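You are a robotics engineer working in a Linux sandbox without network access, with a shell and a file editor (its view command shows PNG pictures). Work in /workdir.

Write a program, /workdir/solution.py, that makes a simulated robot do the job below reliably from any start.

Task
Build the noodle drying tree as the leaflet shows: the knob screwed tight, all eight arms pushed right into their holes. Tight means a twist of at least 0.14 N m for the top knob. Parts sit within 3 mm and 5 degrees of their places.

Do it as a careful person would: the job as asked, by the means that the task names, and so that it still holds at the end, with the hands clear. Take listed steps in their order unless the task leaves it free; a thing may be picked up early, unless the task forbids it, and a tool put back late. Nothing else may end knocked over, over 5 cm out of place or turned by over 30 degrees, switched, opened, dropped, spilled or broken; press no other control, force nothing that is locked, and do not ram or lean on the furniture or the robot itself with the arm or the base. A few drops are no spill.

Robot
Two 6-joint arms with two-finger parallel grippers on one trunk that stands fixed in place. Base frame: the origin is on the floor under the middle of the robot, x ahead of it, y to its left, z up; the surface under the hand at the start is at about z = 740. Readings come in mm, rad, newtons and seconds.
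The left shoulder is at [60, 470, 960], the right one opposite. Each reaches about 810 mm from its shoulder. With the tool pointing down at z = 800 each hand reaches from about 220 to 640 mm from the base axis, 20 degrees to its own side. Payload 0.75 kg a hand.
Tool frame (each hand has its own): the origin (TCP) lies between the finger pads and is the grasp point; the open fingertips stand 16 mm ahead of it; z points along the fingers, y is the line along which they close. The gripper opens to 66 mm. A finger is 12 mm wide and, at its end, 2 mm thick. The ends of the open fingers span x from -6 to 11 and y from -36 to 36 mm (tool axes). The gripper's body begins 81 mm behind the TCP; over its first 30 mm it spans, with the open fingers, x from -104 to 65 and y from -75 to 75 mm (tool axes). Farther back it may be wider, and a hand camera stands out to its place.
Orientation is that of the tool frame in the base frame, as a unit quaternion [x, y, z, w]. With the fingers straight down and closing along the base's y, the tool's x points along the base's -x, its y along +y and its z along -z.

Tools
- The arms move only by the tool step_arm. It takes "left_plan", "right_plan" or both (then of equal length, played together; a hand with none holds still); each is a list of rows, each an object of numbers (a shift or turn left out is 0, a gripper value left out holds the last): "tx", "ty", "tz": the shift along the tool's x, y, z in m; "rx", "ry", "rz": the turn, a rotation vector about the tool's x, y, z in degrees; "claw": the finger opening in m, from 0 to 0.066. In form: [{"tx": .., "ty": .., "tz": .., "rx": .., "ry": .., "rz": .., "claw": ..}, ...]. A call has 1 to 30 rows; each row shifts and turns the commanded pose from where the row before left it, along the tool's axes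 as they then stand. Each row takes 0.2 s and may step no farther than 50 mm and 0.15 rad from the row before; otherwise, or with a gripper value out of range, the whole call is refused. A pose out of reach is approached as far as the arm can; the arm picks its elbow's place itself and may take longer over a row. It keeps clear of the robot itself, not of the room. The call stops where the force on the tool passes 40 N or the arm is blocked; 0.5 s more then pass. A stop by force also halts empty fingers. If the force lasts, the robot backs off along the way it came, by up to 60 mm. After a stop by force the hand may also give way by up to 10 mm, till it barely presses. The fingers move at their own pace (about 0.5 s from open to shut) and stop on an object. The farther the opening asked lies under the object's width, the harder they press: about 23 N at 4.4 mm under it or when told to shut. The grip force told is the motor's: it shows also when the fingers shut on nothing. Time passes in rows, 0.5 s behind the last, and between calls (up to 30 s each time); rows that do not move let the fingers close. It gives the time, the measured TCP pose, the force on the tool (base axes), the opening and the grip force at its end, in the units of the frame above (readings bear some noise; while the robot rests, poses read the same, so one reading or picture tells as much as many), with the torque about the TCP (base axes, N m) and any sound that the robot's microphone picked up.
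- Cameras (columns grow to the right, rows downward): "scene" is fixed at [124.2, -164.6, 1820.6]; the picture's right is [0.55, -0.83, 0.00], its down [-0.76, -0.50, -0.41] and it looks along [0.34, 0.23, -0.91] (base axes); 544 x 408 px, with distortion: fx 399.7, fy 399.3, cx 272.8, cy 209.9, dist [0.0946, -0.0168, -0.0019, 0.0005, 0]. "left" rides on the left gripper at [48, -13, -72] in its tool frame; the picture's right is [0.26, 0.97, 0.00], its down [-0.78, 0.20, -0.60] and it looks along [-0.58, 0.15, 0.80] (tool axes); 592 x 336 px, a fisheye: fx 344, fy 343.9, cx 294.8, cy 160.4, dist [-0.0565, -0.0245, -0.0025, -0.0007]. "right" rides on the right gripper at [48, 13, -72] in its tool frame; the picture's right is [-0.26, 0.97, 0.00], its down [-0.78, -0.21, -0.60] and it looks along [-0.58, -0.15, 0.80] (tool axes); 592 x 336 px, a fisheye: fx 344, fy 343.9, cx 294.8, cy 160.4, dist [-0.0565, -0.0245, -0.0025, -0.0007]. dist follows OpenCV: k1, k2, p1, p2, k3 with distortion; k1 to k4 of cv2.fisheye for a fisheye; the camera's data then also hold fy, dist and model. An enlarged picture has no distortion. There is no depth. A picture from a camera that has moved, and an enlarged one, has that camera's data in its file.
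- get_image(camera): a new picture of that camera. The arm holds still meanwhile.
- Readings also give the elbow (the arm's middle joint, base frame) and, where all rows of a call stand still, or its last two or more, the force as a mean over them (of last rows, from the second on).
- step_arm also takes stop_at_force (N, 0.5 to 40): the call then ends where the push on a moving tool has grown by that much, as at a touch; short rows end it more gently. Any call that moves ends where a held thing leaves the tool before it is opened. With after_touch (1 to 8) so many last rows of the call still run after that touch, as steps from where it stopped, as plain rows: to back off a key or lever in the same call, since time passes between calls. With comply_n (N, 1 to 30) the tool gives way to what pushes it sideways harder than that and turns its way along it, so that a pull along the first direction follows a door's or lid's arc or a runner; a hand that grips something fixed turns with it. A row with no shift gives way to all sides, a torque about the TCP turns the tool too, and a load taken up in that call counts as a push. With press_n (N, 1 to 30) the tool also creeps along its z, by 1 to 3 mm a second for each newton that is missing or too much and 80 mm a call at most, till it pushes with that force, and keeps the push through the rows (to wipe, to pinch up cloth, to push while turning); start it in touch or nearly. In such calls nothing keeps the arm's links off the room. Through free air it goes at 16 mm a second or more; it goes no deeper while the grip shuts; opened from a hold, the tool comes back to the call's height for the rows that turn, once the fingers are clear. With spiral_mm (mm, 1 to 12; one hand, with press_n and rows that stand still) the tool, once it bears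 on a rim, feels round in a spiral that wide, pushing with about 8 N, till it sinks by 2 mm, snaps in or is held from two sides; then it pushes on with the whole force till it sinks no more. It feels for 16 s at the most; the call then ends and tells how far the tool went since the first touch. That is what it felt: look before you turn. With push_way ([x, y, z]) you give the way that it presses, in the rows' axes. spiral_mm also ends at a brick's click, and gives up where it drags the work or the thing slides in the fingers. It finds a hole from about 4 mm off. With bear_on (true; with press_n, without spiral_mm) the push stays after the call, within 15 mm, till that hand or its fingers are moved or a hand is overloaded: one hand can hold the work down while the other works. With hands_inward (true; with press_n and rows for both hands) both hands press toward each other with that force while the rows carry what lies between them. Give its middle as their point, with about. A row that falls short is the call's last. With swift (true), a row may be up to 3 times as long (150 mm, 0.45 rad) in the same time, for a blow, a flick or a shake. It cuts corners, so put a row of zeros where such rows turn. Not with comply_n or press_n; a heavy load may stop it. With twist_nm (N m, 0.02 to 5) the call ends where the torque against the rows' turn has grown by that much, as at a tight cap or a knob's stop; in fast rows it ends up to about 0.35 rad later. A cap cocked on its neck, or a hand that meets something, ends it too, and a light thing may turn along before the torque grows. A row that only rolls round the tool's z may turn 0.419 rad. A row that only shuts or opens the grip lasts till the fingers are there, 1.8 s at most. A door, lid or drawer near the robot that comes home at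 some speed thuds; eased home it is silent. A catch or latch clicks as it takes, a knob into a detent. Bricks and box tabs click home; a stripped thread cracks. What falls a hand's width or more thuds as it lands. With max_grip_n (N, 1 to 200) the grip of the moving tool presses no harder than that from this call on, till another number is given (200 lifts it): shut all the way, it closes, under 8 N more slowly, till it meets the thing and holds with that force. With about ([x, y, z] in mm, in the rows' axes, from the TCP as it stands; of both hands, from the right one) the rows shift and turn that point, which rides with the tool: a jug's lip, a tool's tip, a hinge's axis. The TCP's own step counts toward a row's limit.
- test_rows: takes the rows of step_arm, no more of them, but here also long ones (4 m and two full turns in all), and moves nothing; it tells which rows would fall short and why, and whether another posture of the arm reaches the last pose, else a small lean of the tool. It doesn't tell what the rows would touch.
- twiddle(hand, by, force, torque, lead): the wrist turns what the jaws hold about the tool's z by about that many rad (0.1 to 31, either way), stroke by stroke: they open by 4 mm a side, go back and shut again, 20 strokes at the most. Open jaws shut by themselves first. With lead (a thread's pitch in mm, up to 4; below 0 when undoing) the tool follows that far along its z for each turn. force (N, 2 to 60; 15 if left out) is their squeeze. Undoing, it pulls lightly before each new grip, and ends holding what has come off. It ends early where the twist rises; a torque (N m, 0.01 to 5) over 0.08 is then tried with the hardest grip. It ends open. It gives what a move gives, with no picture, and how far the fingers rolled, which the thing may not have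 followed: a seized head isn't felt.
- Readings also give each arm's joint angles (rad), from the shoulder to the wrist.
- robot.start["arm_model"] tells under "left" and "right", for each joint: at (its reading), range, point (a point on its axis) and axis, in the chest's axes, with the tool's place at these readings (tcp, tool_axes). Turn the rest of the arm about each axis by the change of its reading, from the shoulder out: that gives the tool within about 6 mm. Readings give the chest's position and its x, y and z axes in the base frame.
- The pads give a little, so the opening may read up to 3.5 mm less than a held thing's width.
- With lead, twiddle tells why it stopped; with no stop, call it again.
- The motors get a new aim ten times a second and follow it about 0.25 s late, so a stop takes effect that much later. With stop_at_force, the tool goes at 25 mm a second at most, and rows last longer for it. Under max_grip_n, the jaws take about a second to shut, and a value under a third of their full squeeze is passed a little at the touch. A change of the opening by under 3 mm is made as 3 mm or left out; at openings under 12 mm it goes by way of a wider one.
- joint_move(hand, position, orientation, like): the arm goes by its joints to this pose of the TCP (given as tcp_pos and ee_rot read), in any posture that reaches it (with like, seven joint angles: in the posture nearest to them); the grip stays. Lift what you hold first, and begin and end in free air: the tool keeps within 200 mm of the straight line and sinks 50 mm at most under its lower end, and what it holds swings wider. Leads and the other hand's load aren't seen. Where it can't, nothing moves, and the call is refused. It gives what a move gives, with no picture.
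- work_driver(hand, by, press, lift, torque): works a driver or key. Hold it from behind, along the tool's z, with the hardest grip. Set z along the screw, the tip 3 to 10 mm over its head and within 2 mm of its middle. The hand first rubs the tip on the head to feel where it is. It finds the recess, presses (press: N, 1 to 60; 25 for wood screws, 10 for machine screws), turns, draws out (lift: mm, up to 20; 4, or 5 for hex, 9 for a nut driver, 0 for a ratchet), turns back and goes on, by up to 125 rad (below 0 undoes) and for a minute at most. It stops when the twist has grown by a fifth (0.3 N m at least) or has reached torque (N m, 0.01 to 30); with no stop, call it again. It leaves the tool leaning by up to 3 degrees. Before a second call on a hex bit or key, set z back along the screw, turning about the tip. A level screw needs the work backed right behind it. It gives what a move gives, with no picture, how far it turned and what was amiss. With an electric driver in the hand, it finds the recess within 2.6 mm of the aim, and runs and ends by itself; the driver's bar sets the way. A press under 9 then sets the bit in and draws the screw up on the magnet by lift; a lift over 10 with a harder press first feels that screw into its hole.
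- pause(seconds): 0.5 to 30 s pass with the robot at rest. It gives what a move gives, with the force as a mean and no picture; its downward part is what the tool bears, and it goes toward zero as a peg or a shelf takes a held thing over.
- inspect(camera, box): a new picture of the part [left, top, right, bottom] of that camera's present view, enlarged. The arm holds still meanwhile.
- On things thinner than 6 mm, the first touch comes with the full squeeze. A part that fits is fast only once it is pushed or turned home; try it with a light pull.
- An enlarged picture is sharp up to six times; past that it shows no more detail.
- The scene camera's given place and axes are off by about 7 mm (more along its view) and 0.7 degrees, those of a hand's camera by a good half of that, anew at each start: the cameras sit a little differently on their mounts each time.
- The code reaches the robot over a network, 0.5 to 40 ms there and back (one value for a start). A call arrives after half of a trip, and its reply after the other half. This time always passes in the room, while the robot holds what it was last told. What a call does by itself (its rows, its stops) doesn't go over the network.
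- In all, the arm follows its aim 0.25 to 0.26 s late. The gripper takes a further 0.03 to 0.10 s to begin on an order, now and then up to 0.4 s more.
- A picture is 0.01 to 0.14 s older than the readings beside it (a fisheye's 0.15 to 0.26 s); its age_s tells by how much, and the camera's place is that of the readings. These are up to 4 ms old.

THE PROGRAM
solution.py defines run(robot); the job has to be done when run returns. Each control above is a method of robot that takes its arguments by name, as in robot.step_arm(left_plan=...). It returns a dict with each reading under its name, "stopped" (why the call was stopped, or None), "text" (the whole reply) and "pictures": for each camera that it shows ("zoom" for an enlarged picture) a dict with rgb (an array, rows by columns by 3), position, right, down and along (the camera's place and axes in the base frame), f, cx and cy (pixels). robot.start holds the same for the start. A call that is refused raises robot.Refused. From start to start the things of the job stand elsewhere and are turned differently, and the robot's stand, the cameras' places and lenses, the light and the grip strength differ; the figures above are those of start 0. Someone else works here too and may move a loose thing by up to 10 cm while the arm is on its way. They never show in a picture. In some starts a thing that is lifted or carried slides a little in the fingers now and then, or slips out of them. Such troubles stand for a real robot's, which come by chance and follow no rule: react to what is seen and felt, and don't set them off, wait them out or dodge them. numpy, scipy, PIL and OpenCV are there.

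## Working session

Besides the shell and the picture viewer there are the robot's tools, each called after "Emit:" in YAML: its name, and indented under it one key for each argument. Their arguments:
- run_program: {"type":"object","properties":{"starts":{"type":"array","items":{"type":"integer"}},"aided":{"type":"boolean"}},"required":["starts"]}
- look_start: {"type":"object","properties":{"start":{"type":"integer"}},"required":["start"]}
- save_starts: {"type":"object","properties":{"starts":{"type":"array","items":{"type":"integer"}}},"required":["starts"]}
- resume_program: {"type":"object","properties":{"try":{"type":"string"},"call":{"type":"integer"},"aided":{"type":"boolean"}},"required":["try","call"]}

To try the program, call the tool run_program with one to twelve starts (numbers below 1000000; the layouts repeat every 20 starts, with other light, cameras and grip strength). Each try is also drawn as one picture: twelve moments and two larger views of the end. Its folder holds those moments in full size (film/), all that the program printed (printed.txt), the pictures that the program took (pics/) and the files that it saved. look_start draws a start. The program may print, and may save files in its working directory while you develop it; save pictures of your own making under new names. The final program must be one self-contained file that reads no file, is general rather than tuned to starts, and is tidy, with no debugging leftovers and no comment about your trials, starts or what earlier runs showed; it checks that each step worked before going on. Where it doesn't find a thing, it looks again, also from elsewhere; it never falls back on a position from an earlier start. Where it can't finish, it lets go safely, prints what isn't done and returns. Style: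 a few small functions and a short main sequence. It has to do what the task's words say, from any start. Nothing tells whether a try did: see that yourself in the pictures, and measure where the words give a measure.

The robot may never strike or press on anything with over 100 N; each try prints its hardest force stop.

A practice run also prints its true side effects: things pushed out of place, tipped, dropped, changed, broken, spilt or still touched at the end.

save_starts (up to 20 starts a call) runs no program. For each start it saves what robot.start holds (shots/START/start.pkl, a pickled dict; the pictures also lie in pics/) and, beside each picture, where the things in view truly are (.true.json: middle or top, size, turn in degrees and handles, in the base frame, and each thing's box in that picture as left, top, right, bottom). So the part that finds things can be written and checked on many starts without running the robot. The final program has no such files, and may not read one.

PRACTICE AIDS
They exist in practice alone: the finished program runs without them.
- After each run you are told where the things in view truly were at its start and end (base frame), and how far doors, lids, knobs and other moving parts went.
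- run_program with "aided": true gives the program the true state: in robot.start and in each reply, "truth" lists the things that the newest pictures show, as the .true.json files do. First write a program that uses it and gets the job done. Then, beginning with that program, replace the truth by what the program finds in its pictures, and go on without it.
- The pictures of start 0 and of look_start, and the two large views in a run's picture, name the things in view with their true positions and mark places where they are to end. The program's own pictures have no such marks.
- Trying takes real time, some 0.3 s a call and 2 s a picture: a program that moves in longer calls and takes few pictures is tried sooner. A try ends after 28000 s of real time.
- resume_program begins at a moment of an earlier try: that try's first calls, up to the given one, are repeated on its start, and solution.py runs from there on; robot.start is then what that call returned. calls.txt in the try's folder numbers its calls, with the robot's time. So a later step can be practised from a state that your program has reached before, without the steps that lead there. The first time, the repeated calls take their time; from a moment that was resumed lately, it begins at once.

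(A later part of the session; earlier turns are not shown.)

```bash
cd /workdir && mkdir -p bak/src8 && cp src/* bak/src8/ && cat src/70_build*
```

```text
# ---------------------------------------------------------------- seating a part

# For each part of the stack: the heights on the post of its middle and of where it enters, and its pitch.
STACK = {'long sleeve': (-40.5, 98.5, 15), 'dark hub': (21.5, 98.5, 90), 'short sleeve': (53.5, 98.5, 15),
         'red hub': (85.5, 98.5, 90), 'washer': (103.0, 114.5, 15), 'knob': (121.5, 114.5, 15)}
STUD_TOP, HOLE_DEPTH, THREAD_PITCH, STROKE, TIGHT, KNOB_GRIP = 114.5, 18.0, 1.0, 2.6, 0.25, 8.0
# How far each part can shift and turn on what carries it, from the base outward.
PLAY = {'post': spread(0, [0, 0, 2]), 'long sleeve': spread([0.7, 0.7, 0], 0), 'dark hub': spread(0, [0, 0, 1]),
        'short sleeve': spread([0.7, 0.7, 0], 0), 'red hub': spread(0, [0, 0, 1]), 'washer': spread([0.3, 0.3, 0], 0),
        'knob': spread(0, 0)}
# How far out of its seat a part may measure, and how a dowel droops in its hole.
SLACK, DROOP = 2.0, 3 * DEG


def post_seat(shop):
    return Seat('post', shop['base'], pose([0, 0, half_length('post') - 8]), 24, 32, 90)


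def stack_seat(shop, kind):
    middle, entry, pitch = STACK[kind]
    foot = middle - half_length(kind)
    return Seat(kind, shop['post'], pose([0, 0, middle]), entry - foot, STUD_TOP + 6 - foot, pitch)


def dowel_seats(shop, hub):
    """A hub's four seats, the far ones first."""
    holes = [hole_pose(FIRST_HOLE[hub] + k * np.pi / 2) for k in range(4)]
    seats = [Seat('dowel', shop[hub], backed(hole, HOLE_DEPTH - half_length('dowel')), HOLE_DEPTH, HOLE_DEPTH + 18, 15) for hole in holes]
    return sorted(seats, key=lambda seat: -seat.T[0, 3])


def stand_upright(shop):
    """Take the post to be upright again. It is loose in the base, and tips under the lightest push."""
    post = shop['post']
    post.place = post_seat(shop).place @ pose(R=yawed(bearing(post.place[:3, 0])))


def measure(shop, views, part, play, sway, shaky=(), tilt=0.0):
    """Fit a part and the tree to the views. The spreads of the part, the base and the post's tilt widen if nothing fits."""
    base, stood = shop['base'], {thing: thing.place for thing in shop.things}
    riders = {thing: PLAY[kind] + spread(0, [tilt, tilt, 0]) * (kind == 'post') for kind in PLAY for thing in shop.all(kind) if thing.rides_on(base)}
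    for scale in (1, 3):
        found = shop.refine(views, {base: sway * scale, **riders, part: play * scale}, shaky, 6 * scale)
        if found.pop(part) > 0.3 and max(found.values()) > 0.3:
            return
        for thing, place in stood.items():
            thing.place = place
    raise Unseen(f'the {part.kind} or the tree is not seen where it should be')


def outlook(part, seat):
    """The point to watch while a part goes into its seat, and the points to have in view."""
    height = seat.entry + 10 if part.kind == 'dowel' else seat.height(part)
    end = seat.above(height - half_length(part.kind))[:3, 3]
    return end, np.vstack([around(end, 70 if part.kind == 'dowel' else 50), part.corners[norm(part.corners - end) < 160]])


def sight(shop, arm, part, seat):
    """Measure a held part against the tree, with the other hand's camera from two sides."""
    observer, (end, points), views, level = shop.partner(arm), outlook(part, seat), [], part.kind == 'dowel'
    arm.relax()
    for azimuth, dip, distance in ((-25, 15, 240), (25, 55, 240)) if level else ((45, 20, 200), (-25, 20, 200)):
        shop.watch(observer, [end], azimuth, dip, distance, [part, *shop.all('post'), shop['base']], views)
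        views.append(shop.look(observer, points))
    play = spread(3, 0 if part.kind == 'knob' else 3)
    measure(shop, views + [shop.look(arm)], part, play, spread([3, 3, 2], [0, 0, 1]), views, 0.5 * level)


def wiggle(arm, part, seat, height):
    """Push on toward that height in small circles."""
    T = seat.tool(part, height)
    path = [arm.solve(pose(seat.T[:3, :3] @ yawed(a) @ [1.5, 0, 0]) @ T, arm.q) for a in np.arange(13)]
    arm.follow([q for q in path if q is not None] + [arm.solve(T, arm.q)])


def enter(arm, part, seat):
    """Start a held part into its seat. The knob catches on the stud by a light push."""
    if part.entered and seat.height(part) < seat.entry + 1:
        return
    seat.close_in(part, seat.hover, 2)
    arm.glide(seat.tool(part, seat.entry + 6), 3)
    seat.close_in(part, seat.entry + 3.5, 8)
    seat.close_in(part, seat.entry - 3.5, 1)
    if part.kind not in ('knob', 'dowel'):
        arm.glide(seat.tool(part, seat.entry - 9), 1.5)
        if seat.height(part) > seat.entry - 5:
            wiggle(arm, part, seat, seat.entry - 10)
            if seat.height(part) > seat.entry - 5:
                back_out(arm, part, seat)
    part.entered = True


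def back_out(arm, part, seat):
    arm.glide(seat.tool(part, seat.hover), 4)
    part.entered = False
    raise Trouble(f'the {part.kind} did not go in')


@contextmanager
def steadying(shop, arm, shifts):
    """Hold the knob, too lightly to turn it, while the other hand makes these shifts.

    The post is loose in the base: left free, it tips under the lightest push and rocks the arms out of their holes.
    """
    knob, post, place = shop['knob'], shop['post'], shop['post'].place
    grasp = plan_grasp(shop, arm, knob, Seat('knob', None, knob.T, 0, 0, 360), STEADYING_GRIPS, shifts)
    if grasp is None:
        raise Trouble(f'the {arm.side} hand cannot reach the knob')
    top = {shop[kind]: spread(0, 0) for kind in ('red hub', 'washer', 'knob')}
    found = shop.refine([come_up(shop, arm, knob, *grasp)], {post: spread([3, 3, 1], 0), **top})
    T, post.place = knob.T @ grasp[0], place
    if max(found.values()) < 0.25:
        raise Trouble('the top of the tree is not seen where it should be')
    try:
        move_in(arm, T)
        arm.relax()
        arm.set_gap(0, max_grip_n=10)
        if not holds(arm, knob):
            raise Trouble('the fingers did not close on the knob')
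        arm.play([{}] * 8, press_n=5, push_way=(-arm.T[2, :3]).tolist(), bear_on=True)
        yield
    finally:
        arm.swing(arm.q)
        let_go(arm, knob, max_grip_n=200)


def push_in(shop, arm, dowel, seat):
    """Push a dowel to the bottom of its hole, and let go. The hand on the knob tells how far the tree gives way."""
    holder, foot = shop.partner(arm), shop['post'].at[2] - half_length('post')
    start, lever = holder.T, (seat.T[2, 3] - foot) / (shop['knob'].at[2] - foot)

    def push(goals, enough):
        for goal in goals:
            arm.glide(seat.tool(dowel, goal), 1.5)
            height = seat.height(dowel) - lever * gap_to(start, holder.T)[:3] @ seat.T[:3, 2]
            if height < enough:
                break
        return height

    enter(arm, dowel, seat)
    if (seat.height(dowel) > 11 and push((9, 4), 12) > 12) or push((-3, -6), 0.8) > 4:
        back_out(arm, dowel, seat)
    dowel.ride_on(seat.anchor)
    dowel.T = seat.above(0)
    let_go(arm, dowel)


def push_home(shop, dowel, seat):
    """Take a dowel that stands out of its hole, and push it in."""
    arm, grip, opening = choose_hand(shop, dowel, ways_to_go_on(shop, dowel, seat))
    dowel.ride_on(shop['base'])
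    view = come_up(shop, arm, dowel, grip, opening)
    if shop.refine([view], {shop['base']: spread([3, 3, 2], 0), dowel: spread(0.5, 1)}, reach=8)[dowel] < 0.3:
        raise Trouble('the dowel is no longer where it was')
    with steadying(shop, shop.partner(arm), [run_up(dowel) * arm.T[:3, 2], -(seat.height(dowel) + 4) * dowel.axis]):
        close_on(arm, dowel, grip)
        seat.take_spin_of(dowel)
        push_in(shop, arm, dowel, seat)


def lower(arm, part, seat):
    for height in [*np.arange(seat.height(part) - 30, 8, -30), -2.5]:
        arm.glide(seat.tool(part, height), 5)


def regrip(shop, arm, knob):
    """Roll back with open fingers and take the knob again where it is seen: the post is loose, and leans."""
    knob.ride_on(None)
    arm.set_gap(WIDTHS['knob'] + 16)
    arm.roll(STROKE)
    if not confirm(shop, [shop.look(arm)], knob, 0.25, 8):
        raise Trouble('the knob is not seen between the fingers')
    arm.settle(pose(knob.at + KNOB_GRIP * UP, arm.T[:3, :3]))
    arm.relax()
    arm.set_gap(0)
    knob.ride_on(arm)
    if not holds(arm, knob):
        raise Trouble('the knob is no longer between the fingers')


def tighten(arm, knob):
    """Turn on in small steps. Returns whether the twist got high enough."""
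    for _ in range(12):
        if arm.roll(arm.command[5] - 0.04) or not holds(arm, knob):
            break
        if abs(arm.call('pause', seconds=0.5)[f'{arm.side}_moment'][2]) > TIGHT:
            return True
    return False


def screw_down(shop, arm, knob):
    """Turn the knob stroke by stroke till it resists, then tighten it."""
    for _ in range(14):
        arm.relax()
        start = arm.q[5]
        resists = arm.roll(-STROKE, 0.25, twist_nm=0.08)
        knob.T = lifted(knob.T, -THREAD_PITCH * (start - arm.q[5]) / (2 * np.pi))
        if resists and holds(arm, knob) and tighten(arm, knob):
            arm.roll(arm.command[5] + 0.05, 0.03)
            return
        regrip(shop, arm, knob)
    knob.entered = False
    raise Trouble('the knob does not get tight')


def seat_part(shop, arm, part, seat):
    """Put a held part in its seat and let go, or else pass it on. A knob held aslant is only started on the stud."""
    if not seat.engages(part) and not carry(shop, arm, part, seat):
        return hand_over(shop, arm, part, seat) if part.kind == 'dowel' else put_down(shop, arm, part, stopovers(shop, arm, seat))
    seat.take_spin_of(part)
    sight(shop, arm, part, seat)
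    if part.kind == 'dowel':
        with steadying(shop, shop.partner(arm), [-(seat.height(part) + 4) * part.axis, retreat(arm, part)]):
            return push_in(shop, arm, part, seat)
    enter(arm, part, seat)
    shop.park(shop.partner(arm))
    if part.kind == 'knob' and part.axis @ arm.T[:3, 2] < -0.95:
        screw_down(shop, arm, part)
        seat.fastened = True
    elif part.kind != 'knob':
        lower(arm, part, seat)
    part.ride_on(seat.anchor)
    let_go(arm, part)


def see_on_post(shop, arm, part, seat):
    """Measure a part of the stack. It may have stayed where the hand left it, or slid on."""
    poses = [seat.above(height) for height in np.arange(0, max(seat.height(part), 0) + 5, 5)]
    points = np.vstack([apply(T, part.shape.corners) for T in poses])
    shop.watch(arm, [points.mean(0)], 0, 20, 200 + 0.6 * np.ptp(points[:, 2]), [part, seat.anchor, *shop.all('post')])
    view = shop.look(arm, np.vstack([points, around(apply(poses[0], -half_length(part.kind) * UP), 60)]))
    likeliest(shop, [view], part, poses, spread(2, [0.5, 0.5, 2]))
    part.T = min(poses, key=lambda T: norm(T[:3, 3] - part.at))
    measure(shop, [view], part, spread([0.4, 0.4, 3], [0, 0, 2]), spread([2, 2, 0], [0, 0, 1]), [view])
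    part.T = seat.above(seat.height(part) * (seat.height(part) > SLACK))


def see_in_hub(shop, arm, dowel, seat):
    """Measure a dowel in its hole, where it droops: first its line, then where on that line it ends."""
    stand_upright(shop)
    foot, views = seat.above(0) @ dowel.pivot, []
    dowel.T = nudged(foot, np.r_[0, 0, 0, DROOP * np.cross(UP, foot[:3, 2])]) @ inv(dowel.pivot)
    ends = apply(dowel.T, [[0, 0, -40], [0, 0, 75]])
    for azimuth, dip in (0, 70), (20, 30):
        shop.watch(arm, ends, azimuth, dip, 290, [dowel], views)
        views.append(shop.look(arm, np.vstack([around(ends[1], 25), around(seat.anchor.at, 45)])))
    measure(shop, views, dowel, spread(0.5, [2, 2, 3]), spread([2, 2, 0.5], [0, 0, 1]), views, 0.5)
    dowel.shape = DOWEL_END
    likeliest(shop, views, dowel, [backed(dowel.T, -height) for height in range(-2, 13, 2)], spread(1, 0), 3)
    dowel.shape = SHAPES['dowel']


def is_seated(shop, part, seat):
    """Look at a part that has been let go in its seat."""
    arm, base = shop.nearest_first(part.at)[0], shop['base']
    part.ride_on(seat.anchor)
    base.T = lifted(base.T, TABLE + half_length('base') - base.at[2])
    shop.park(shop.partner(arm))
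    try:
        (see_in_hub if part.kind == 'dowel' else see_on_post)(shop, arm, part, seat)
    except Unseen:
        shop.lose(part)
        raise
    seated = seat.fastened and seat.height(part) < SLACK
    part.ride_on(seat.anchor if seated else None)
    return seated


def give_up_grip(shop, part, seat):
    """Leave a held part in its seat if it has gone in some way, else on the table."""
    arm = part.carrier
    if not part.entered or part.kind == 'dowel' and seat.height(part) > 8:
        if part.entered:
            arm.glide(seat.tool(part, seat.hover), 4)
        return set_aside(shop, part)
    part.ride_on(seat.anchor)
    let_go(arm, part)


def mount(shop, seat):
    """Take the next step toward having a part in the seat. Returns whether it is there."""
    part = next((t for t in shop.all(seat.kind) if isinstance(t.carrier, Arm) or seat.engages(t)), None)
    if part is None:
        fetch(shop, find(shop, seat.kind), seat)
    elif isinstance(part.carrier, Arm):
        part.attempts += 1
        if part.attempts > 3:
            give_up_grip(shop, part, seat)
        else:
            seat_part(shop, part.carrier, part, seat)
    elif is_seated(shop, part, seat):
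        return True
    else:
        (push_home if part.kind == 'dowel' else fetch)(shop, part, seat)
    return False


# ---------------------------------------------------------------- the job

def work_spot(shop):
    """Where the base should stand for a hand to reach down on the knob, and the parts that are in its way there."""
    base, boards = shop['base'], [thing for thing in shop.things if 'board' in thing.kind]
    parts = [thing for thing in shop.things if thing.kind in STACK]
    shifts = np.array([(0, 0, 0)] + [(x, y, 0) for x in range(-280, 100, 10) for y in range(-280, 281, 10)])
    rim = apply(base.T, frame(150, 150, 0).outline(UP, 15)[0])
    left, right = (level_span(base.at + shifts, arm.shoulder) for arm in (shop.left, shop.right))
    reach, near = np.minimum(left, right + 10), base.at[0] + shifts[:, 0]
    overhang = (shop.table_edge + 8 - rim[:, 0].min() - shifts[:, 0]).clip(0)
    cost = reach.clip(490) + 3 * (reach - 525).clip(0) + 0.3 * np.maximum(left, right) + 2 * (left - 630).clip(0) + 1.5 * overhang
    cost += 3 * (max(335, shop.table_edge + 75) - near).clip(0) + 30 - shop.room_at(rim + shifts[:, None], parts, 99).min(1).clip(0, 30)
    free, best = shop.room_at(rim + shifts[:, None], boards, 45).min(1), (cost[0] - 20, shifts[0], [])
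    for k in np.argsort(cost):
        way = rim + np.linspace(0, shifts[k], 15)[:, None]
        if cost[k] < best[0] and free[k] > 8 and shop.room_at(way, boards, 45).min() > min(free[0] - 1, 8):
            blocking = [part for part in parts if part.shape.distance(apply(inv(part.T), way[1:].reshape(-1, 3) * [1, 1, 0] + part.at * UP)) < 6]
            best = min(best, (cost[k] + 50 * len(blocking), shifts[k], blocking), key=lambda option: option[0])
    return best[1:]


def move_tree(shop):
    """Take the next step toward having the base at the work spot. Returns whether it stands there."""
    locate_base(shop)
    shift, blocking = work_spot(shop)
    if part := shop.load(shop.left) or shop.load(shop.right) or (blocking and locate(shop, blocking[0])):
        set_aside(shop, part, [Thing('base', pose(share * shift) @ shop['base'].T) for share in (0.5, 1)])
    elif shift.any() and not blocking:
        drag(shop, shift)
    return not shift.any()


def drag(shop, shift):
    """Drag the base by the post. The arm gives under the load, so a second pull makes up for what is missing."""
    base, post, level = shop['base'], shop['post'], np.array([1, 1, 0, 0, 0, 0])
    place, seat = post.place, Seat('post', None, pose(shift) @ post.T, 0, 0, 360)
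    try:
        arm = pick(shop, post, ((arm, seat, DRAGGING_GRIPS) for arm in shop.nearest_first(seat.T[:3, 3])), lift=0)
    finally:
        post.carrier, post.place = base, place
    start, goal = arm.T, pose(shift) @ arm.T
    try:
        arm.glide(goal, 6)
        arm.glide(nudged(goal, gap_to(arm.T, goal) * level), 3)
    finally:
        base.T = nudged(base.T, gap_to(start, arm.T) * level)
        let_go(arm, post)


def recover(shop, seat=None):
    """After trouble: note what has left a hand, and see whether the base has moved."""
    for arm in shop.left, shop.right:
        part = shop.load(arm)
        if part and not holds(arm, part):
            if seat and seat.engages(part) and seat.height(part) < seat.entry:
                part.ride_on(seat.anchor)
                part.T = part.T if part.kind in ('knob', 'dowel') else seat.above(0)
            else:
                shop.lose(part)
            let_go(arm, part)
    if shop.all('base') and not any(part.entered for part in shop.things if isinstance(part.carrier, Arm)):
        locate_base(shop)


def persist(shop, step, *seat, tries=16):
    """Repeat a step till it reports that it is done. Returns whether it did so at once."""
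    for k in range(tries):
        try:
            if step(shop, *seat):
                return k == 0
        except Trouble as trouble:
            print(f'Trying again: {trouble}.')
            with suppress(Trouble):
                recover(shop, *seat)
    raise Hopeless('it did not work out in many tries')


def build(shop):
    """Build the tree in the leaflet's order, naming each step as it is done."""
    persist(shop, survey, tries=3)
    persist(shop, mount, post_seat(shop))
    yield 'post'
    persist(shop, move_tree)
    for kind in STACK:
        persist(shop, mount, stack_seat(shop, kind))
        yield kind
    seats = [seat for hub in FIRST_HOLE for seat in dowel_seats(shop, hub)]
    for seat in seats:
        persist(shop, mount, seat)
        yield 'arm'
    for _ in range(4):
        if all([persist(shop, mount, seat) for seat in reversed(seats)]):
            yield 'last check of the arms'
            return
    raise Hopeless('the arms keep creeping out of their holes')


def clear_hands(shop):
    for arm in shop.left, shop.right:
        with suppress(Trouble):
            if part := shop.load(arm):
                set_aside(shop, part)
        with suppress(Trouble):
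            shop.park(arm)


def run(robot):
    shop, to_do = Workshop(robot), ['post', *STACK, *['arm'] * 8, 'last check of the arms']
    try:
        for step in build(shop):
            to_do.remove(step)
    except Hopeless as reason:
        print(f'Stopped: {reason}. Not done: {", ".join(to_do)}.')
    clear_hands(shop)
```

```bash
cd /workdir && cat src/10_geometry.py src/20_parts.py
```

```text
"""Builds the noodle drying tree with two arms.

The parts are found by fitting their outlines to the edges in the pictures. The arms
are calibrated on the same outlines. One hand then places each part while the other
hand's camera watches. Units: mm, rad and N, unless a name says degrees.
"""
import heapq
import itertools
from contextlib import contextmanager, suppress
from copy import copy
from functools import cache, cached_property

import cv2
import numpy as np
from scipy.spatial import ConvexHull
from scipy.spatial.transform import Rotation

TABLE = 740.0
UP = np.array([0.0, 0.0, 1.0])
DEG = np.pi / 180


class Trouble(Exception):
    """A step did not work out."""


class Unseen(Trouble):
    """The pictures do not show a thing where it should be."""


class Hopeless(Exception):
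    """Something cannot be done, however often it is tried."""


# ---------------------------------------------------------------- poses

def turn(v):
    return cv2.Rodrigues(np.asarray(v, float))[0]


def turn_of(R):
    return Rotation.from_matrix(R).as_rotvec()


def yawed(angle):
    return turn([0, 0, angle])


def pose(p=(0, 0, 0), R=None):
    T = np.eye(4)
    T[:3, 3] = p
    if R is not None:
        T[:3, :3] = R
    return T


def twist(x):
    return pose(x[:3], turn(x[3:6]))


def nudged(T, x):
    """T shifted by x[:3] and turned about its origin by x[3:], in base axes."""
    return pose(T[:3, 3] + x[:3], turn(x[3:6]) @ T[:3, :3])


def slid(T, x):
    """T shifted by x[:2] in the level and turned about the vertical by x[2]."""
    return nudged(T, [x[0], x[1], 0, 0, 0, x[2]])


def lifted(T, height):
    return pose(height * UP) @ T


def gap_to(A, B):
    return np.r_[B[:3, 3] - A[:3, 3], turn_of(B[:3, :3] @ A[:3, :3].T)]


def inv(T):
    return pose(-T[:3, :3].T @ T[:3, 3], T[:3, :3].T)


def apply(T, points):
    return np.asarray(points, float) @ T[:3, :3].T + T[:3, 3]


def norm(v):
    return np.linalg.norm(v, axis=-1)


def unit(v):
    return v / np.linalg.norm(v, axis=-1, keepdims=True)


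def bearing(v):
    return np.arctan2(v[1], v[0])


def wrap(angle, period=2 * np.pi):
    return (angle + period / 2) % period - period / 2


def pointing(azimuth, lean):
    """Tool axes with level jaws: fingers down, then raised by lean toward azimuth."""
    return yawed(azimuth) @ turn([0, np.pi - lean, 0])


def around(point, radius):
    return point + radius * np.r_[np.eye(3), -np.eye(3)]


def backed(T, distance):
    return T @ pose([0, 0, -distance])


def level_span(a, b):
    return norm((a - b)[..., :2])


def aligning(a, b):
    """The least turn that takes direction a to direction b."""
    axis = np.cross(a, b)
    return turn(axis / (norm(axis) + 1e-12) * np.arctan2(norm(axis), a @ b))


# ---------------------------------------------------------------- shapes

class Solid:
    """A convex body, as bounding planes and as points on its surface."""

    def __init__(self, corners):
        self.corners = np.array(corners, float)
        self.hull = ConvexHull(self.corners)
        self.planes = np.unique(self.hull.equations.round(4), axis=0)
        self.middle = self.corners.mean(0)
        self.radius = norm(self.corners - self.middle).max()

    @cached_property
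    def skin(self):
        points, step = [], max(5.0, self.radius / 12)
        for a, b, c in self.corners[self.hull.simplices]:
            n = int(max(norm(a - b), norm(b - c), norm(c - a)) / step) + 1
            points += [a + (b - a) * i / n + (c - a) * j / n for i in range(n + 1) for j in range(n + 1 - i)]
        points = np.vstack([self.corners, points])
        return points[np.unique(np.round(points / step), axis=0, return_index=True)[1]]

    def heights(self, points):
        return points @ self.planes[:, :3].T + self.planes[:, 3]

    def hides(self, eye, points):
        ways, middle = unit(points - eye), self.middle - eye
        if not len(points) or middle @ middle - np.max(ways @ middle, initial=0) ** 2 > self.radius ** 2:
            return np.zeros(len(points), bool)
        a, b = self.heights(points) + 0.1, self.heights(eye) + 0.1
        cut = a / (a - b + 1e-12)
        enters = np.where(a > 0, np.where(b > 0, 2, cut), 0).max(1)
        return enters < np.where((a <= 0) & (b > 0), cut, 1).min(1)


class Shape:
    """Straight edges, rings and round walls that show in pictures, and solids that hide them."""

    def __init__(self, lines=(), rings=(), walls=(), solids=()):
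        self.lines, self.rings, self.walls, self.solids = list(lines), list(rings), list(walls), list(solids)

    def __add__(self, other):
        return Shape(self.lines + other.lines, self.rings + other.rings,
                     self.walls + other.walls, self.solids + other.solids)

    def bulk(self):
        return Shape(solids=self.solids)

    @cached_property
    def corners(self):
        return np.vstack([solid.corners for solid in self.solids])

    @cached_property
    def skin(self):
        return np.vstack([solid.skin for solid in self.solids])

    def outline(self, eye, step):
        """Points on the edges as seen from eye, and the edges' directions there."""
        lines, limbs = list(self.lines), []
        for z0, r0, z1, r1 in self.walls:
            cosine = (r0 - (r0 - r1) / (z1 - z0) * (eye[2] - z0)) / (norm(eye[:2]) + 1e-9)
            limb = np.arccos(np.clip(cosine, -1, 1))
            if limbs and limbs[-1][0] == (z0, r0) and abs(limb - limbs[-1][1]) > 0.01:
                arc = np.linspace(limbs[-1][1], limb, int(abs(limb - limbs[-1][1]) * 8) + 2)
                spans = [[(a, z0, r0), (b, z0, r0)] for a, b in zip(arc, arc[1:])]
            else:
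                spans = []
            spans += [[(limb, z0, r0), (limb, z1, r1)]] * int(abs(cosine) < 1)
            lines += [[yawed(bearing(eye) + side * a) @ [r, 0, z] for a, z, r in span] for span in spans for side in (1, -1)]
            limbs.append(((z1, r1), limb))
        points, ways = [np.zeros((0, 3))], [np.zeros((0, 3))]
        for a, b in np.reshape(np.array(lines, float), (-1, 2, 3)):
            n = int(np.clip(norm(b - a) / step, 1, 250))
            points.append(a + (b - a) * (np.arange(n)[:, None] + 0.5) / n)
            ways.append(np.tile(unit(b - a), (n, 1)))
        for T, r in self.rings:
            a = np.linspace(0, 2 * np.pi, int(np.clip(2 * np.pi * r / step, 10, 250)), endpoint=False)
            points.append(apply(T, np.c_[r * np.cos(a), r * np.sin(a), 0 * a]))
            ways.append(np.c_[-np.sin(a), np.cos(a), 0 * a] @ T[:3, :3].T)
        return np.vstack(points), np.vstack(ways)

    def distance(self, points):
        """How near the points come to the solids; below zero inside, never overrated."""
        least = 40.0
        for solid in self.solids:
            away = points - solid.middle
            near = points[np.einsum('ij,ij->i', away, away) < (solid.radius + max(least, 0)) ** 2]
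            if len(near):
                least = min(least, solid.heights(near).max(1).min())
        return least


def box(xs, ys, zs):
    return Shape(solids=[Solid(list(itertools.product(xs, ys, zs)))])


def frame(width, depth, z):
    corners = np.array([[1, 1, 1], [-1, 1, 1], [-1, -1, 1], [1, -1, 1]]) * [width / 2, depth / 2, z]
    return Shape([(corners[i - 1], corners[i]) for i in range(4)])


def block(width, depth, z0, z1):
    low, high = frame(width, depth, z0), frame(width, depth, z1)
    uprights = Shape([(a[0], b[0]) for a, b in zip(low.lines, high.lines)])
    return low + high + uprights + box((-width / 2, width / 2), (-depth / 2, depth / 2), (z0, z1))


def rings(*levels):
    return Shape(rings=[(pose([0, 0, z]), r) for z, r in levels])


def turned(*profile):
    """A round body from its (z, radius) profile, without rims."""
    a = np.linspace(0, 2 * np.pi, 32, endpoint=False)
    corners = np.vstack([np.c_[r * np.cos(a), r * np.sin(a), z + 0 * a] for z, r in profile])
    return Shape(walls=[p + q for p, q in zip(profile, profile[1:])], solids=[Solid(corners)])


def drum(height, radius):
    profile = (-height / 2, radius), (height / 2, radius)
    return turned(*profile) + rings(*profile)


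# ---------------------------------------------------------------- the parts and the hand

def hole_pose(angle):
    """A side hole's mouth in its hub's frame, z pointing out."""
    return pose(R=yawed(angle)) @ pose([30, 0, 0], turn([0, np.pi / 2, 0]))


def hub(first_hole):
    holes = [(backed(hole_pose(first_hole + k * np.pi / 2), 0.05), 5.7) for k in range(4)]
    return drum(24, 30) + frame(14.4, 14.4, 12) + frame(14.4, 14.4, -12) + Shape(rings=holes)


def sleeve(height):
    return drum(height, 16) + rings((height / 2, 11), (-height / 2, 11))


FIRST_HOLE = {'dark hub': 0.0, 'red hub': np.pi / 4}
KNOB_PROFILE = (-14.5, 9.8), (-3.5, 15.0), (7.5, 15.0), (14.5, 9.0)
SHAPES = {
    'parts board': block(260, 290, -4, 4),
    'dowel board': block(200, 290, -4, 4),
    'base': block(150, 150, -8, 16) + block(146, 146, -16, -8).bulk() + frame(15.8, 15.8, 16),
    'post': block(14, 14, -114.5, 98.5) + turned((98.5, 2.8), (114, 2.8)),
    'long sleeve': sleeve(100),
    'dark hub': hub(FIRST_HOLE['dark hub']),
    'short sleeve': sleeve(40),
    'red hub': hub(FIRST_HOLE['red hub']),
    'washer': drum(9, 20) + rings((4.5, 3.3), (-4.5, 3.3)),
    'knob': turned(*KNOB_PROFILE) + rings(*KNOB_PROFILE, (-14.5, 3.3)),
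    'dowel': turned((-70, 3.2), (-67.7, 4.5), (67.7, 4.5), (70, 3.2)) + rings((-70, 3.2), (70, 3.2)),
}
DOWEL_END = turned((60, 4.5), (67.7, 4.5), (70, 3.2)) + rings((70, 3.2))
# The post's two cradles and the dowels' two rails stand on their boards.
SHAPES['parts board'] += box((-70, -60), (103, 127), (4, 18)) + box((60, 70), (103, 127), (4, 18))
SHAPES['dowel board'] += box((-49, -41), (-133, 133), (4, 19)) + box((41, 49), (-133, 133), (4, 19))


def half_length(kind):
    return -SHAPES[kind].corners[:, 2].min()


def finger(side):
    """One finger, y counted from its pad."""
    levels = (16, -1, 10, 2), (-36, -24, 29, 22), (-50, -32, 33, 25), (-58, -28, 28, 25), (-75, -23, 23, 25)
    return Shape(solids=[Solid([(x, side * y, z) for z, x0, x1, thick in levels for x in (x0, x1) for y in (0, thick)])])


def finger_edges(side):
    edges = [(-1.5, 0, 14.8), (-20.5, 5.3, -39.2)], [(-1.5, 0, 14.8), (9.5, 0, 14.8)], [(9.5, 2, 14.8), (15.6, 15.9, -16.9)]
    return Shape([np.array(edge) * [1, side, 1] for edge in edges])


FINGERS = {side: finger(side) for side in (1, -1)}
FINGER_EDGES = {side: finger_edges(side) for side in (1, -1)}
PALM = {side: box((-27, 27), (-76, 76), (-106, -73)) + box((-38, 30), (-32, 32), (-230, -100))
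        + box((-104, -42), (-24, 24), (-135, -86)) + box((42, 66), lens_housing, (-88, -66))
        for side, lens_housing in (('left', (-27, -3)), ('right', (3, 27)))}
FOREARM_SHAPE = box((-320, 25), (-35, 35), (-30, 30))


class Thing:
    """A part or board. T is its pose in the base frame, z along its axis; it rides on its carrier.

    One that is not sure has been seen from afar only; one that has entered is started in its seat.
    """

    def __init__(self, kind, T, sure=True):
        self.kind, self.shape, self.carrier, self.place = kind, SHAPES[kind], None, T
        self.sure, self.entered, self.attempts = sure, False, 0

    @property
    def corners(self):
        return apply(self.T, self.shape.corners)

    @property
    def T(self):
        return self.carrier.T @ self.place if self.carrier else self.place

    @T.setter
    def T(self, T):
        place = inv(self.carrier.T) @ T if self.carrier else T
        self.place = pose(place[:3, 3], turn(turn_of(place[:3, :3])))

    @property
    def at(self):
        return self.T[:3, 3]

    @property
    def axis(self):
        return self.T[:3, 2]

    @property
    def pivot(self):
        """The point in its own frame that it tips about: a seated part's foot, else the middle."""
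        return pose([0, 0, -half_length(self.kind) * isinstance(self.carrier, Thing)])

    def ride_on(self, carrier):
        T = self.T
        self.carrier = carrier
        self.T = T

    def level_out(self, within=np.pi):
        """Take the axis to be upright or level, if it is that nearly so."""
        exact = unit(self.axis * (UP if abs(self.axis[2]) > 0.7 else 1 - UP))
        if exact @ self.axis > np.cos(within):
            self.T = pose(self.at, aligning(self.axis, exact) @ self.T[:3, :3])

    def rides_on(self, carrier):
        return self.carrier is carrier or (isinstance(self.carrier, Thing) and self.carrier.rides_on(carrier))
```

```bash
cd /workdir && cat src/30_vision.py src/40_arm.py
```

```text
# ---------------------------------------------------------------- pictures

RED, GREEN, BLUE = range(3)
LAB_WEIGHTS = np.float32([1, 1.5, 1.5])
# Bevels and glare shift whole edges, so an outline is placed no better than this, however many points it has.
EDGE_BIAS = 0.1


class Lens:
    def __init__(self, picture):
        self.size = np.array(picture['rgb'].shape[1::-1])
        self.f = np.array([picture['f'], picture.get('fy', picture['f'])])
        self.c = np.array([picture['cx'], picture['cy']])
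        self.model, self.dist = picture.get('model'), picture.get('dist')
        axes = np.column_stack([picture['right'], picture['down'], picture['along']])
        self.told = pose(picture['position'], Rotation.from_matrix(axes).as_matrix())

    def pixels(self, points):
        """Where points given in the camera's frame show."""
        x = points[..., :2] / np.maximum(points[..., 2:], 1e-3)
        r2, k = np.sum(x * x, -1, keepdims=True) + 1e-12, self.dist
        if self.model == 'fisheye':
            t = np.minimum(np.arctan(np.sqrt(r2)), 1.25)
            x = x * t * np.polyval([k[3], k[2], k[1], k[0], 1], t * t) / np.sqrt(r2)
        return x * self.f + self.c

    def shows(self, pixels, margin=3):
        return np.all((pixels > margin) & (pixels < self.size - 1 - margin), -1)

    def window(self, points):
        """The box to enlarge for a look at points given in the camera's frame."""
        pixels = self.pixels(points)
        low, high = pixels.min(0), pixels.max(0)
        half = max((high - low).max() / 2, self.size[0] / 12)
        middle = np.clip((low + high) / 2, 12, self.size - 12)
        return [int(v) for v in np.r_[np.maximum(middle - half, 0), np.minimum(middle + half, self.size)]]


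class View(Lens):
    """A picture; T is the best guess of its camera's pose, screens are the robot's parts in it."""

    def __init__(self, picture, T=None, screens=()):
        super().__init__(picture)
        self.picture, self.screens = picture, list(screens)
        self.T = self.told if T is None else T

    @cached_property
    def lab(self):
        lab = cv2.cvtColor(self.picture['rgb'].astype(np.float32) / 255, cv2.COLOR_RGB2Lab)
        return cv2.GaussianBlur(lab * LAB_WEIGHTS, (0, 0), 0.8)

    def shrunk(self, factor, hidden=()):
        """A coarser copy, with the shapes at the hidden poses (base frame) as further screens."""
        size = np.round(self.size / (factor if factor > 1.2 else 1)).astype(int)
        f, c = self.f * size / self.size, (self.c + 0.5) * size / self.size - 0.5
        rgb = cv2.resize(self.picture['rgb'], size, interpolation=cv2.INTER_AREA)
        return View(dict(self.picture, rgb=rgb, f=f[0], fy=f[1], cx=c[0], cy=c[1]), self.T,
                    self.screens + [(shape, inv(self.T) @ T) for shape, T in hidden])

    def pixels_of(self, points):
        return self.pixels(apply(inv(self.T), points))

    @cached_property
    def clear(self):
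        """1 where no screen blocks the view, else 0."""
        clear = np.pad(np.ones(self.size[::-1] - 4, np.float32), 2)
        for shape, M in self.screens:
            for solid in shape.solids:
                points = apply(M, solid.skin)
                pixels = self.pixels(points[points[:, 2] > 15])
                if len(pixels):
                    cv2.fillConvexPoly(clear, cv2.convexHull(np.int32(pixels)), 0)
        return clear

    def outline(self, shape, M, others=(), step=4.0):
        """The visible edge points of a shape at M (camera frame), their pixels and normals."""
        eye = inv(M)[:3, 3]
        points, ways = shape.outline(eye, step * max(norm(eye), 70) / self.f[0])
        seen = apply(M, points)
        keep = (seen[:, 2] > 15) & self.shows(self.pixels(seen))
        for other, N in [(shape, M), *others, *(self.screens if shape.solids else ())]:
            if other.solids and keep.any():
                N = inv(N)
                for solid in other.solids:
                    keep[keep] = ~solid.hides(N[:3, 3], apply(N, seen[keep]))
        pixels = self.pixels(seen[keep])
        along = unit(self.pixels(seen[keep] + 0.1 * ways[keep] @ M[:3, :3].T) - pixels + 1e-9)
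        return points[keep], pixels, along[:, ::-1] * [1, -1]

    def edges_near(self, pixels, normals, reach):
        """The four strongest edges across each outline point: their offsets and how sure they are."""
        steps = np.arange(-np.ceil(reach) - 2, np.ceil(reach) + 3)
        line = pixels[:, None] + normals[:, None] * steps[:, None]
        along = normals[:, None, ::-1] * [1, -1]
        profile = sum(cv2.remap(self.lab, np.float32(line + side * along), None, cv2.INTER_LINEAR,
                                borderMode=cv2.BORDER_REPLICATE) for side in (-1.5, 0, 1.5)) / 3
        slope = norm(profile[:, 2:] - profile[:, :-2]) / 2
        a, b, c = slope[:, :-2], slope[:, 1:-1], slope[:, 2:]
        peaks = np.where((b >= a) & (b > c), b, 0)
        offsets = steps[2:-2] + np.clip(0.5 * (a - c) / np.minimum(a - 2 * b + c, -1e-6), -0.5, 0.5)
        best = np.argsort(-peaks, 1)[:, :4]
        peaks = np.take_along_axis(peaks, best, 1)
        sure = peaks ** 2 / (peaks ** 2 + 1.2 ** 2) * np.sqrt(peaks / (peaks[:, :1] + 1e-6))
        return np.take_along_axis(offsets, best, 1), sure


class Plan:
    """Views laid flat on the level z and averaged: the colours, and the edges by their direction."""

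    def __init__(self, views, low, high, z, grain, hidden=()):
        x, y = np.meshgrid(np.arange(low[0], high[0], grain), np.arange(low[1], high[1], grain))
        self.grain, self.points = grain, np.stack([x, y, z + 0 * x], -1)
        self.colours, self.edges, self.cover = 0, 0, 0
        for view in views:
            view = view.shrunk(grain * view.f[0] / norm(self.points.mean((0, 1)) - view.T[:3, 3]), hidden)
            seen = apply(inv(view.T), self.points)
            pixels = np.float32(view.pixels(seen))
            lab = cv2.remap(view.lab, pixels, None, cv2.INTER_LINEAR)
            clear = cv2.erode(cv2.remap(view.clear, pixels, None, cv2.INTER_NEAREST), None) * (seen[..., 2] > 0.5 * norm(seen))
            weight = np.float32(clear * (view.T[2, 3] - z) ** 2 / norm(seen) ** 3 * 400)
            gx, gy = (cv2.Sobel(lab, cv2.CV_32F, *d) / 8 for d in ((1, 0), (0, 1)))
            xx, xy, yy = ((a * b).sum(2) for a, b in ((gx, gx), (gx, gy), (gy, gy)))
            sure, angle = weight * (xx + yy) / (xx + yy + 6), 0.5 * np.arctan2(2 * xy, xx - yy)
            self.edges += np.array([sure * np.cos(angle - np.float32(k * np.pi / 12)) ** 12 for k in range(12)])
            self.colours += lab * weight[..., None]
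            self.cover += weight
        self.colours /= self.cover[..., None] + 1e-6
        self.edges = np.array([cv2.GaussianBlur(edges / (self.cover + 0.1), (0, 0), 0.8) for edges in self.edges])

    def tint(self, more, less):
        """How much more there is of one colour channel than of another."""
        rgb = cv2.cvtColor(self.colours / LAB_WEIGHTS, cv2.COLOR_Lab2RGB) + 0.02
        return np.log(rgb[..., more] / rgb[..., less]).clip(max=1)

    def rises(self, values):
        """For 24 directions: how surely the values rise that way."""
        gx, gy = (cv2.Sobel(values, cv2.CV_32F, *d) / 8 for d in ((1, 0), (0, 1)))
        scale = cv2.erode(np.float32(self.cover > 0.05), None) / np.sqrt(gx ** 2 + gy ** 2 + 0.03 ** 2)
        return np.array([scale * (gx * np.cos(a) + gy * np.sin(a)) for a in np.arange(24) * np.pi / 12])

    def scores(self, edges, points, ways):
        """For each place, how well the edges bear out an outline that is set down there."""
        steps = np.round(points[:, :2] / self.grain).astype(int)
        kinds = np.round(bearing(ways.T) / np.pi * 12 + 6).astype(int) % len(edges)
        rim, (rows, columns) = np.abs(steps).max(), self.cover.shape
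        edges = np.pad(edges, [(0, 0), (rim, rim), (rim, rim)])
        return sum(edges[k, v:v + rows, u:u + columns] for k, (u, v) in zip(kinds, steps + rim)) / len(points)


def fit(pairs, model, spread, reaches, x=None):
    """Fit parameters x, each known beforehand to its spread, so that outlines lie on edges.

    pairs holds (view, shape), and model(x) gives each shape's pose in its view's frame.
    Returns x and, for each pair, the share of its outline that found an edge and the outline's length.
    """
    spread = np.asarray(spread, float)
    x = np.zeros(len(spread)) if x is None else np.array(x, float)
    found, count = np.zeros(len(pairs)), np.zeros(len(pairs))
    for reach in reaches:
        poses, seen = model(x), []
        for i, (view, shape) in enumerate(pairs):
            others = [(s, N) for k, ((v, s), N) in enumerate(zip(pairs, poses)) if v is view and k != i and shape.solids]
            points, pixels, normals = view.outline(shape, poses[i], others)
            if len(points):
                seen.append((i, points, pixels, normals, *view.edges_near(pixels, normals, reach)))
        if not seen:
            break
        offsets, sure = (np.vstack([s[k] for s in seen]) for k in (4, 5))
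        slopes = []
        for step in np.diag(spread) * 1e-4:
            moved = model(x + step) if step.max() > 1e-9 else poses
            slopes.append(np.concatenate([
                np.zeros(len(points)) if np.array_equal(moved[i], poses[i])
                else np.sum((pairs[i][0].pixels(apply(moved[i], points)) - pixels) * normals, 1) * 1e4
                for i, points, pixels, normals, _, _ in seen]))
        J, start = np.transpose(slopes), x
        owner = np.concatenate([np.full(len(s[1]), s[0]) for s in seen])
        count = np.bincount(owner, minlength=len(pairs))
        bias = (count * [(EDGE_BIAS * view.f[0] / max(norm(M[:3, 3]), 70)) ** 2 for (view, _), M in zip(pairs, poses)])[owner, None]
        for width in reach * np.array([0.6, 0.5, 0.4, 0.35, 0.3, 0.3]):
            miss = offsets - (J @ ((x - start) / spread))[:, None]
            likely = sure * np.exp(-0.5 * (miss / width) ** 2)
            weight = likely / (likely.sum(1, keepdims=True) + 0.15) / (2 * width ** 2 + bias)
            x = x + spread * np.linalg.solve((J.T * weight.sum(1)) @ J + np.eye(len(x)),
                                             J.T @ (weight * miss).sum(1) - x / spread)
        found = np.bincount(owner, likely.max(1), len(pairs)) / np.maximum(count, 1)
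    return x, found, count


# ---------------------------------------------------------------- the arms

UPPER_ARM, FOREARM, HAND, ELBOW_BEND = 305.8, 300.0, 199.7, 0.1963
TOOL_AXES = turn([0, np.pi / 2, 0])
# How far a joint's command has to lead it against friction, for a falling and a rising angle.
LEAD = np.array([[-0.12, -1.8, -0.78, -0.1, -0.3, -0.15], [0.16, -0.2, -0.1, 0.15, 0.2, 0.15]]) * DEG
JITTER = np.array([0.05, 0.17, 0.12, 0.08, 0.08, 0.1]) * DEG
LEAST_MOVE = np.array([0.04, 0.04, 0.05, 0.15, 0.1, 0.2]) * DEG
ROW_KEYS = 'tx', 'ty', 'tz', 'rx', 'ry', 'rz'
OPEN = 66.0


def strain(q):
    """How awkward a posture is: near full stretch, near a straight wrist, or twisted."""
    return 0.15 / max(q[2] - 0.2, 0.01) + 0.15 / max(abs(q[4]) - 0.12, 0.01) + 0.15 * (q[3] ** 2 + 0.5 * q[5] ** 2)


class Arm:
    """One arm. Calibration sets the offsets of its joints, its shoulder's mount and its camera's."""

    def __init__(self, robot, side, readings):
        self.robot, self.side, self.readings = robot, side, readings
        self.sign = 1 if side == 'left' else -1
        self.mirror = np.array([self.sign, 1, 1, self.sign, 1, self.sign])
        model = readings['arm_model'][side]
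        self.used = [j for j, (low, high) in enumerate(model['range']) if high > low]
        self.limits = np.array(model['range'])[self.used].T
        self.shoulder = np.round(np.add(readings['chest position'], model['point'][1]))
        self.rest = np.array([-0.7 * self.sign, -0.5, 2.2, 0.0, 1.2, 0.0])
        self.offset, self.mount = np.zeros(6), pose(self.shoulder)
        self.picture = readings['pictures'][side]
        self.camera = self.told_camera = inv(self.told) @ Lens(self.picture).told
        self.forget_aim()

    def forget_aim(self):
        """After a stop, the robot goes on from where the arm stands."""
        self.extra_lead = np.zeros((2, 6))
        self.command = self.aim(self.q)

    def aim(self, q, ways=0):
        """The command that takes each joint to q as it falls (-1) or rises (1), or that holds it there (0)."""
        lead = LEAD * [1, 0.72 + np.sin(q[1] + ELBOW_BEND), 1, 1, 1, 1] + self.extra_lead
        return q - self.offset + lead.mean(0) + ways * (lead[1] - lead[0]) / 2

    def reading(self, name):
        return np.array(self.readings[f'{self.side}_{name}'])

    def angles(self, told):
        """The motors' angles, refined by a told tool pose. The right arm's are mirrored."""
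        read = self.reading('joint angles')[self.used] * self.mirror
        fine = min(self.postures(self.mount @ pose(-self.shoulder) @ told), key=lambda q: norm(q - read), default=read)
        return fine if norm(fine - read) < 0.1 else read

    @property
    def told(self):
        return pose(self.reading('tcp_pos'), Rotation.from_quat(self.reading('ee_rot')).as_matrix())

    @property
    def q(self):
        return self.angles(self.told) + self.offset

    @property
    def T(self):
        return self.forward(self.q)

    @property
    def gap(self):
        return float(self.reading('finger_gap'))

    def forearm(self, q):
        """The forearm's pose at the wrist, x along it."""
        waist, upper = yawed(-q[0]), q[1] + ELBOW_BEND
        axes = waist @ turn([0, q[1] + q[2] - np.pi / 2, 0])
        return self.mount @ pose(UPPER_ARM * waist @ [np.sin(upper), 0, np.cos(upper)] + FOREARM * axes[:, 0], axes)

    def forward(self, q):
        wrist = turn([-q[3], 0, 0]) @ turn([0, q[4], 0]) @ turn([-q[5], 0, 0])
        return self.forearm(q) @ pose(HAND * wrist[:, 0], wrist @ TOOL_AXES)

    def postures(self, T):
        """The two postures that put the tool at T, or none."""
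        w = (T[:3, 3] - HAND * T[:3, 2] - self.mount[:3, 3]) @ self.mount[:3, :3]
        span = norm(w)
        if not 120 < span < UPPER_ARM + FOREARM - 3:
            return []
        at_shoulder = np.arccos((UPPER_ARM ** 2 + span ** 2 - FOREARM ** 2) / (2 * UPPER_ARM * span))
        at_elbow = np.arccos((UPPER_ARM ** 2 + FOREARM ** 2 - span ** 2) / (2 * UPPER_ARM * FOREARM))
        q = [-bearing(w), np.arccos(w[2] / span) - at_shoulder - ELBOW_BEND, np.pi - at_elbow + ELBOW_BEND]
        M = self.forearm(q)[:3, :3].T @ T[:3, :3] @ TOOL_AXES.T
        return [np.array(q + [-np.arctan2(s * M[1, 0], -s * M[2, 0]), s * np.arccos(np.clip(M[0, 0], -1, 1)),
                              -np.arctan2(s * M[0, 1], s * M[0, 2])]) for s in (1, -1)]

    def solve(self, T, near=None):
        """The posture for T within the joints' ranges: the easiest one, or that nearest to near."""
        low, high = self.limits + self.offset + [[0.06], [-0.06]]
        return min((q for q in self.postures(T) if np.all((q > low) & (q < high))),
                   key=lambda q: strain(q) if near is None else norm(q - near), default=None)

    def viewing(self, point, azimuth, dip, distance, roll):
        """The posture in which the camera looks at a point, in that azimuth and that steeply down."""
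        along = yawed(azimuth) @ [np.cos(dip), 0, -np.sin(dip)]
        R = turn(roll * along) @ pointing(azimuth, np.pi / 2 - dip) @ aligning(self.camera[:3, 2], UP)
        return self.solve(pose(point - distance * along - R @ self.camera[:3, 3], R))

    def straight(self, q, T, step):
        """The postures on a straight line from posture q to the tool pose T, or None."""
        start, path = self.forward(q), [q]
        gap = gap_to(start, T)
        count = int(max(norm(gap[:3]), 300 * norm(gap[3:])) / step) + 1
        for k in range(1, count + 1):
            path.append(self.solve(nudged(start, gap * k / count), path[-1]))
            if path[-1] is None or abs(path[-1][4]) < 0.1 or np.abs(path[-1] - path[-2]).max() > 0.25 + step / 60:
                return None
        return path[1:]

    def body(self, q, gap):
        """The arm's shapes and their poses."""
        T = self.forward(q)
        fingers = [(FINGERS[side], T @ pose([0, side * gap / 2, 0])) for side in (1, -1)]
        return fingers + [(PALM[self.side], T), (FOREARM_SHAPE, self.forearm(q))]

    def call(self, name, **options):
        try:
            reply = getattr(self.robot, name)(**options)
        except self.robot.Refused as refusal:
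            self.forget_aim()
            raise Trouble(f'the {self.side} arm refused: {refusal}')
        self.readings.update(reply)
        return reply

    def rows_to(self, command):
        before, self.command = self.command, command
        for count in itertools.count(1):
            poses = [self.forward(before + (command - before) * k / count) for k in range(count + 1)]
            steps = [inv(A) @ B for A, B in zip(poses, poses[1:])]
            steps = np.array([np.r_[D[:3, 3] / 1000, turn_of(D[:3, :3]) / DEG] for D in steps])
            if norm(steps[:, :3]).max() < 0.049 and norm(steps[:, 3:]).max() < 8.4:
                return [dict(zip(ROW_KEYS, map(float, step))) for step in steps]

    def play(self, rows, **options):
        for k in range(0, len(rows), 30):
            reply = self.call('step_arm', **{f'{self.side}_plan': rows[k:k + 30]}, **options)
            if reply['stopped'] or 'out of reach' in reply['text']:
                self.forget_aim()
                raise Trouble(f"the {self.side} arm fell short: {reply['stopped'] or 'out of reach'}")

    def swing(self, q):
        """Go by the joints. This gets past a straight wrist, and ends the drift that relative rows build up."""
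        self.extra_lead, like = np.zeros((2, 6)), np.zeros(7)
        self.command = self.aim(q)
        T, like[self.used] = pose(self.shoulder) @ inv(self.mount) @ self.forward(self.command), self.command * self.mirror
        reply = self.call('joint_move', hand=self.side, position=T[:3, 3].tolist(), like=like.tolist(),
                          orientation=Rotation.from_matrix(T[:3, :3]).as_quat().tolist())
        if reply['stopped']:
            self.forget_aim()
            raise Trouble(f"the {self.side} arm fell short: {reply['stopped']}")

    def follow(self, path, learn=0.0):
        """Run through postures, leading each joint by its friction. In free air, learn that lead from the miss."""
        rows, start = [], self.q
        moving = np.abs(np.array(path) - start).max(0) > LEAST_MOVE
        for before, q in zip([start, *path], path):
            ways = moving * np.sign(q - before)
            for p in [q] if rows else [before, q]:
                rows += self.rows_to(self.aim(p, ways))
        self.play(rows + [{}] * 2)
        self.extra_lead += learn * np.array([ways < 0, ways > 0]) * np.clip(path[-1] - self.q, -0.01, 0.01)

    def glide(self, T, step=12.0):
        path = self.straight(self.q, T, step)
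        if path is None:
            raise Trouble(f'out of reach for the {self.side} arm')
        self.follow(path)

    def settle(self, T, tries=6, tip=np.eye(4), along=1.0):
        """Bring the tool to T by short moves. The miss counts at the tip, a pose in the tool's frame; along weighs its z.

        A stiff joint jumps as it starts, so it is held wherever the others can make up for it.
        """
        def miss(q):
            return gap_to(np.eye(4), inv(T @ tip) @ self.forward(q) @ tip) * [1, 1, along, 50, 50, 50]

        for k in range(tries):
            q, options = self.q, []
            J = np.transpose([miss(q + 1e-4 * step) - miss(q) for step in np.eye(6)]) / 1e-4
            for free in itertools.product([1], (0, 1), (0, 1), [1], [1], [1]):
                change = -np.linalg.solve((J * free).T @ (J * free) + 100 * np.eye(6), (J * free).T @ miss(q))
                options.append((np.hypot(norm(miss(q + change)), np.linalg.norm(J * free * JITTER)), change))
            expected, change = min(options, key=lambda option: option[0])
            if norm(miss(q)) < expected + 0.1 * k:
                break
            self.follow([q + change * share for share in (0.5, 1)], 0.5)

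    def relax(self):
        """Aim between the leads, where friction holds the arm still."""
        self.play(self.rows_to(self.aim(self.q)))

    def roll(self, to, step=0.4, **options):
        """Turn the last joint alone. Returns why it was stopped, if it was."""
        count = int(abs(to - self.command[5]) / step) + 1
        rows = [{'rz': float((self.command[5] - to) / count / DEG)}] * count
        stopped = self.call('step_arm', **{f'{self.side}_plan': rows}, **options)['stopped']
        self.command = np.r_[self.command[:5], to]
        if stopped:
            self.forget_aim()
        return stopped

    def set_gap(self, gap, **options):
        self.play([{'claw': float(np.clip(gap, 0, OPEN)) / 1000}, {}], **options)
```

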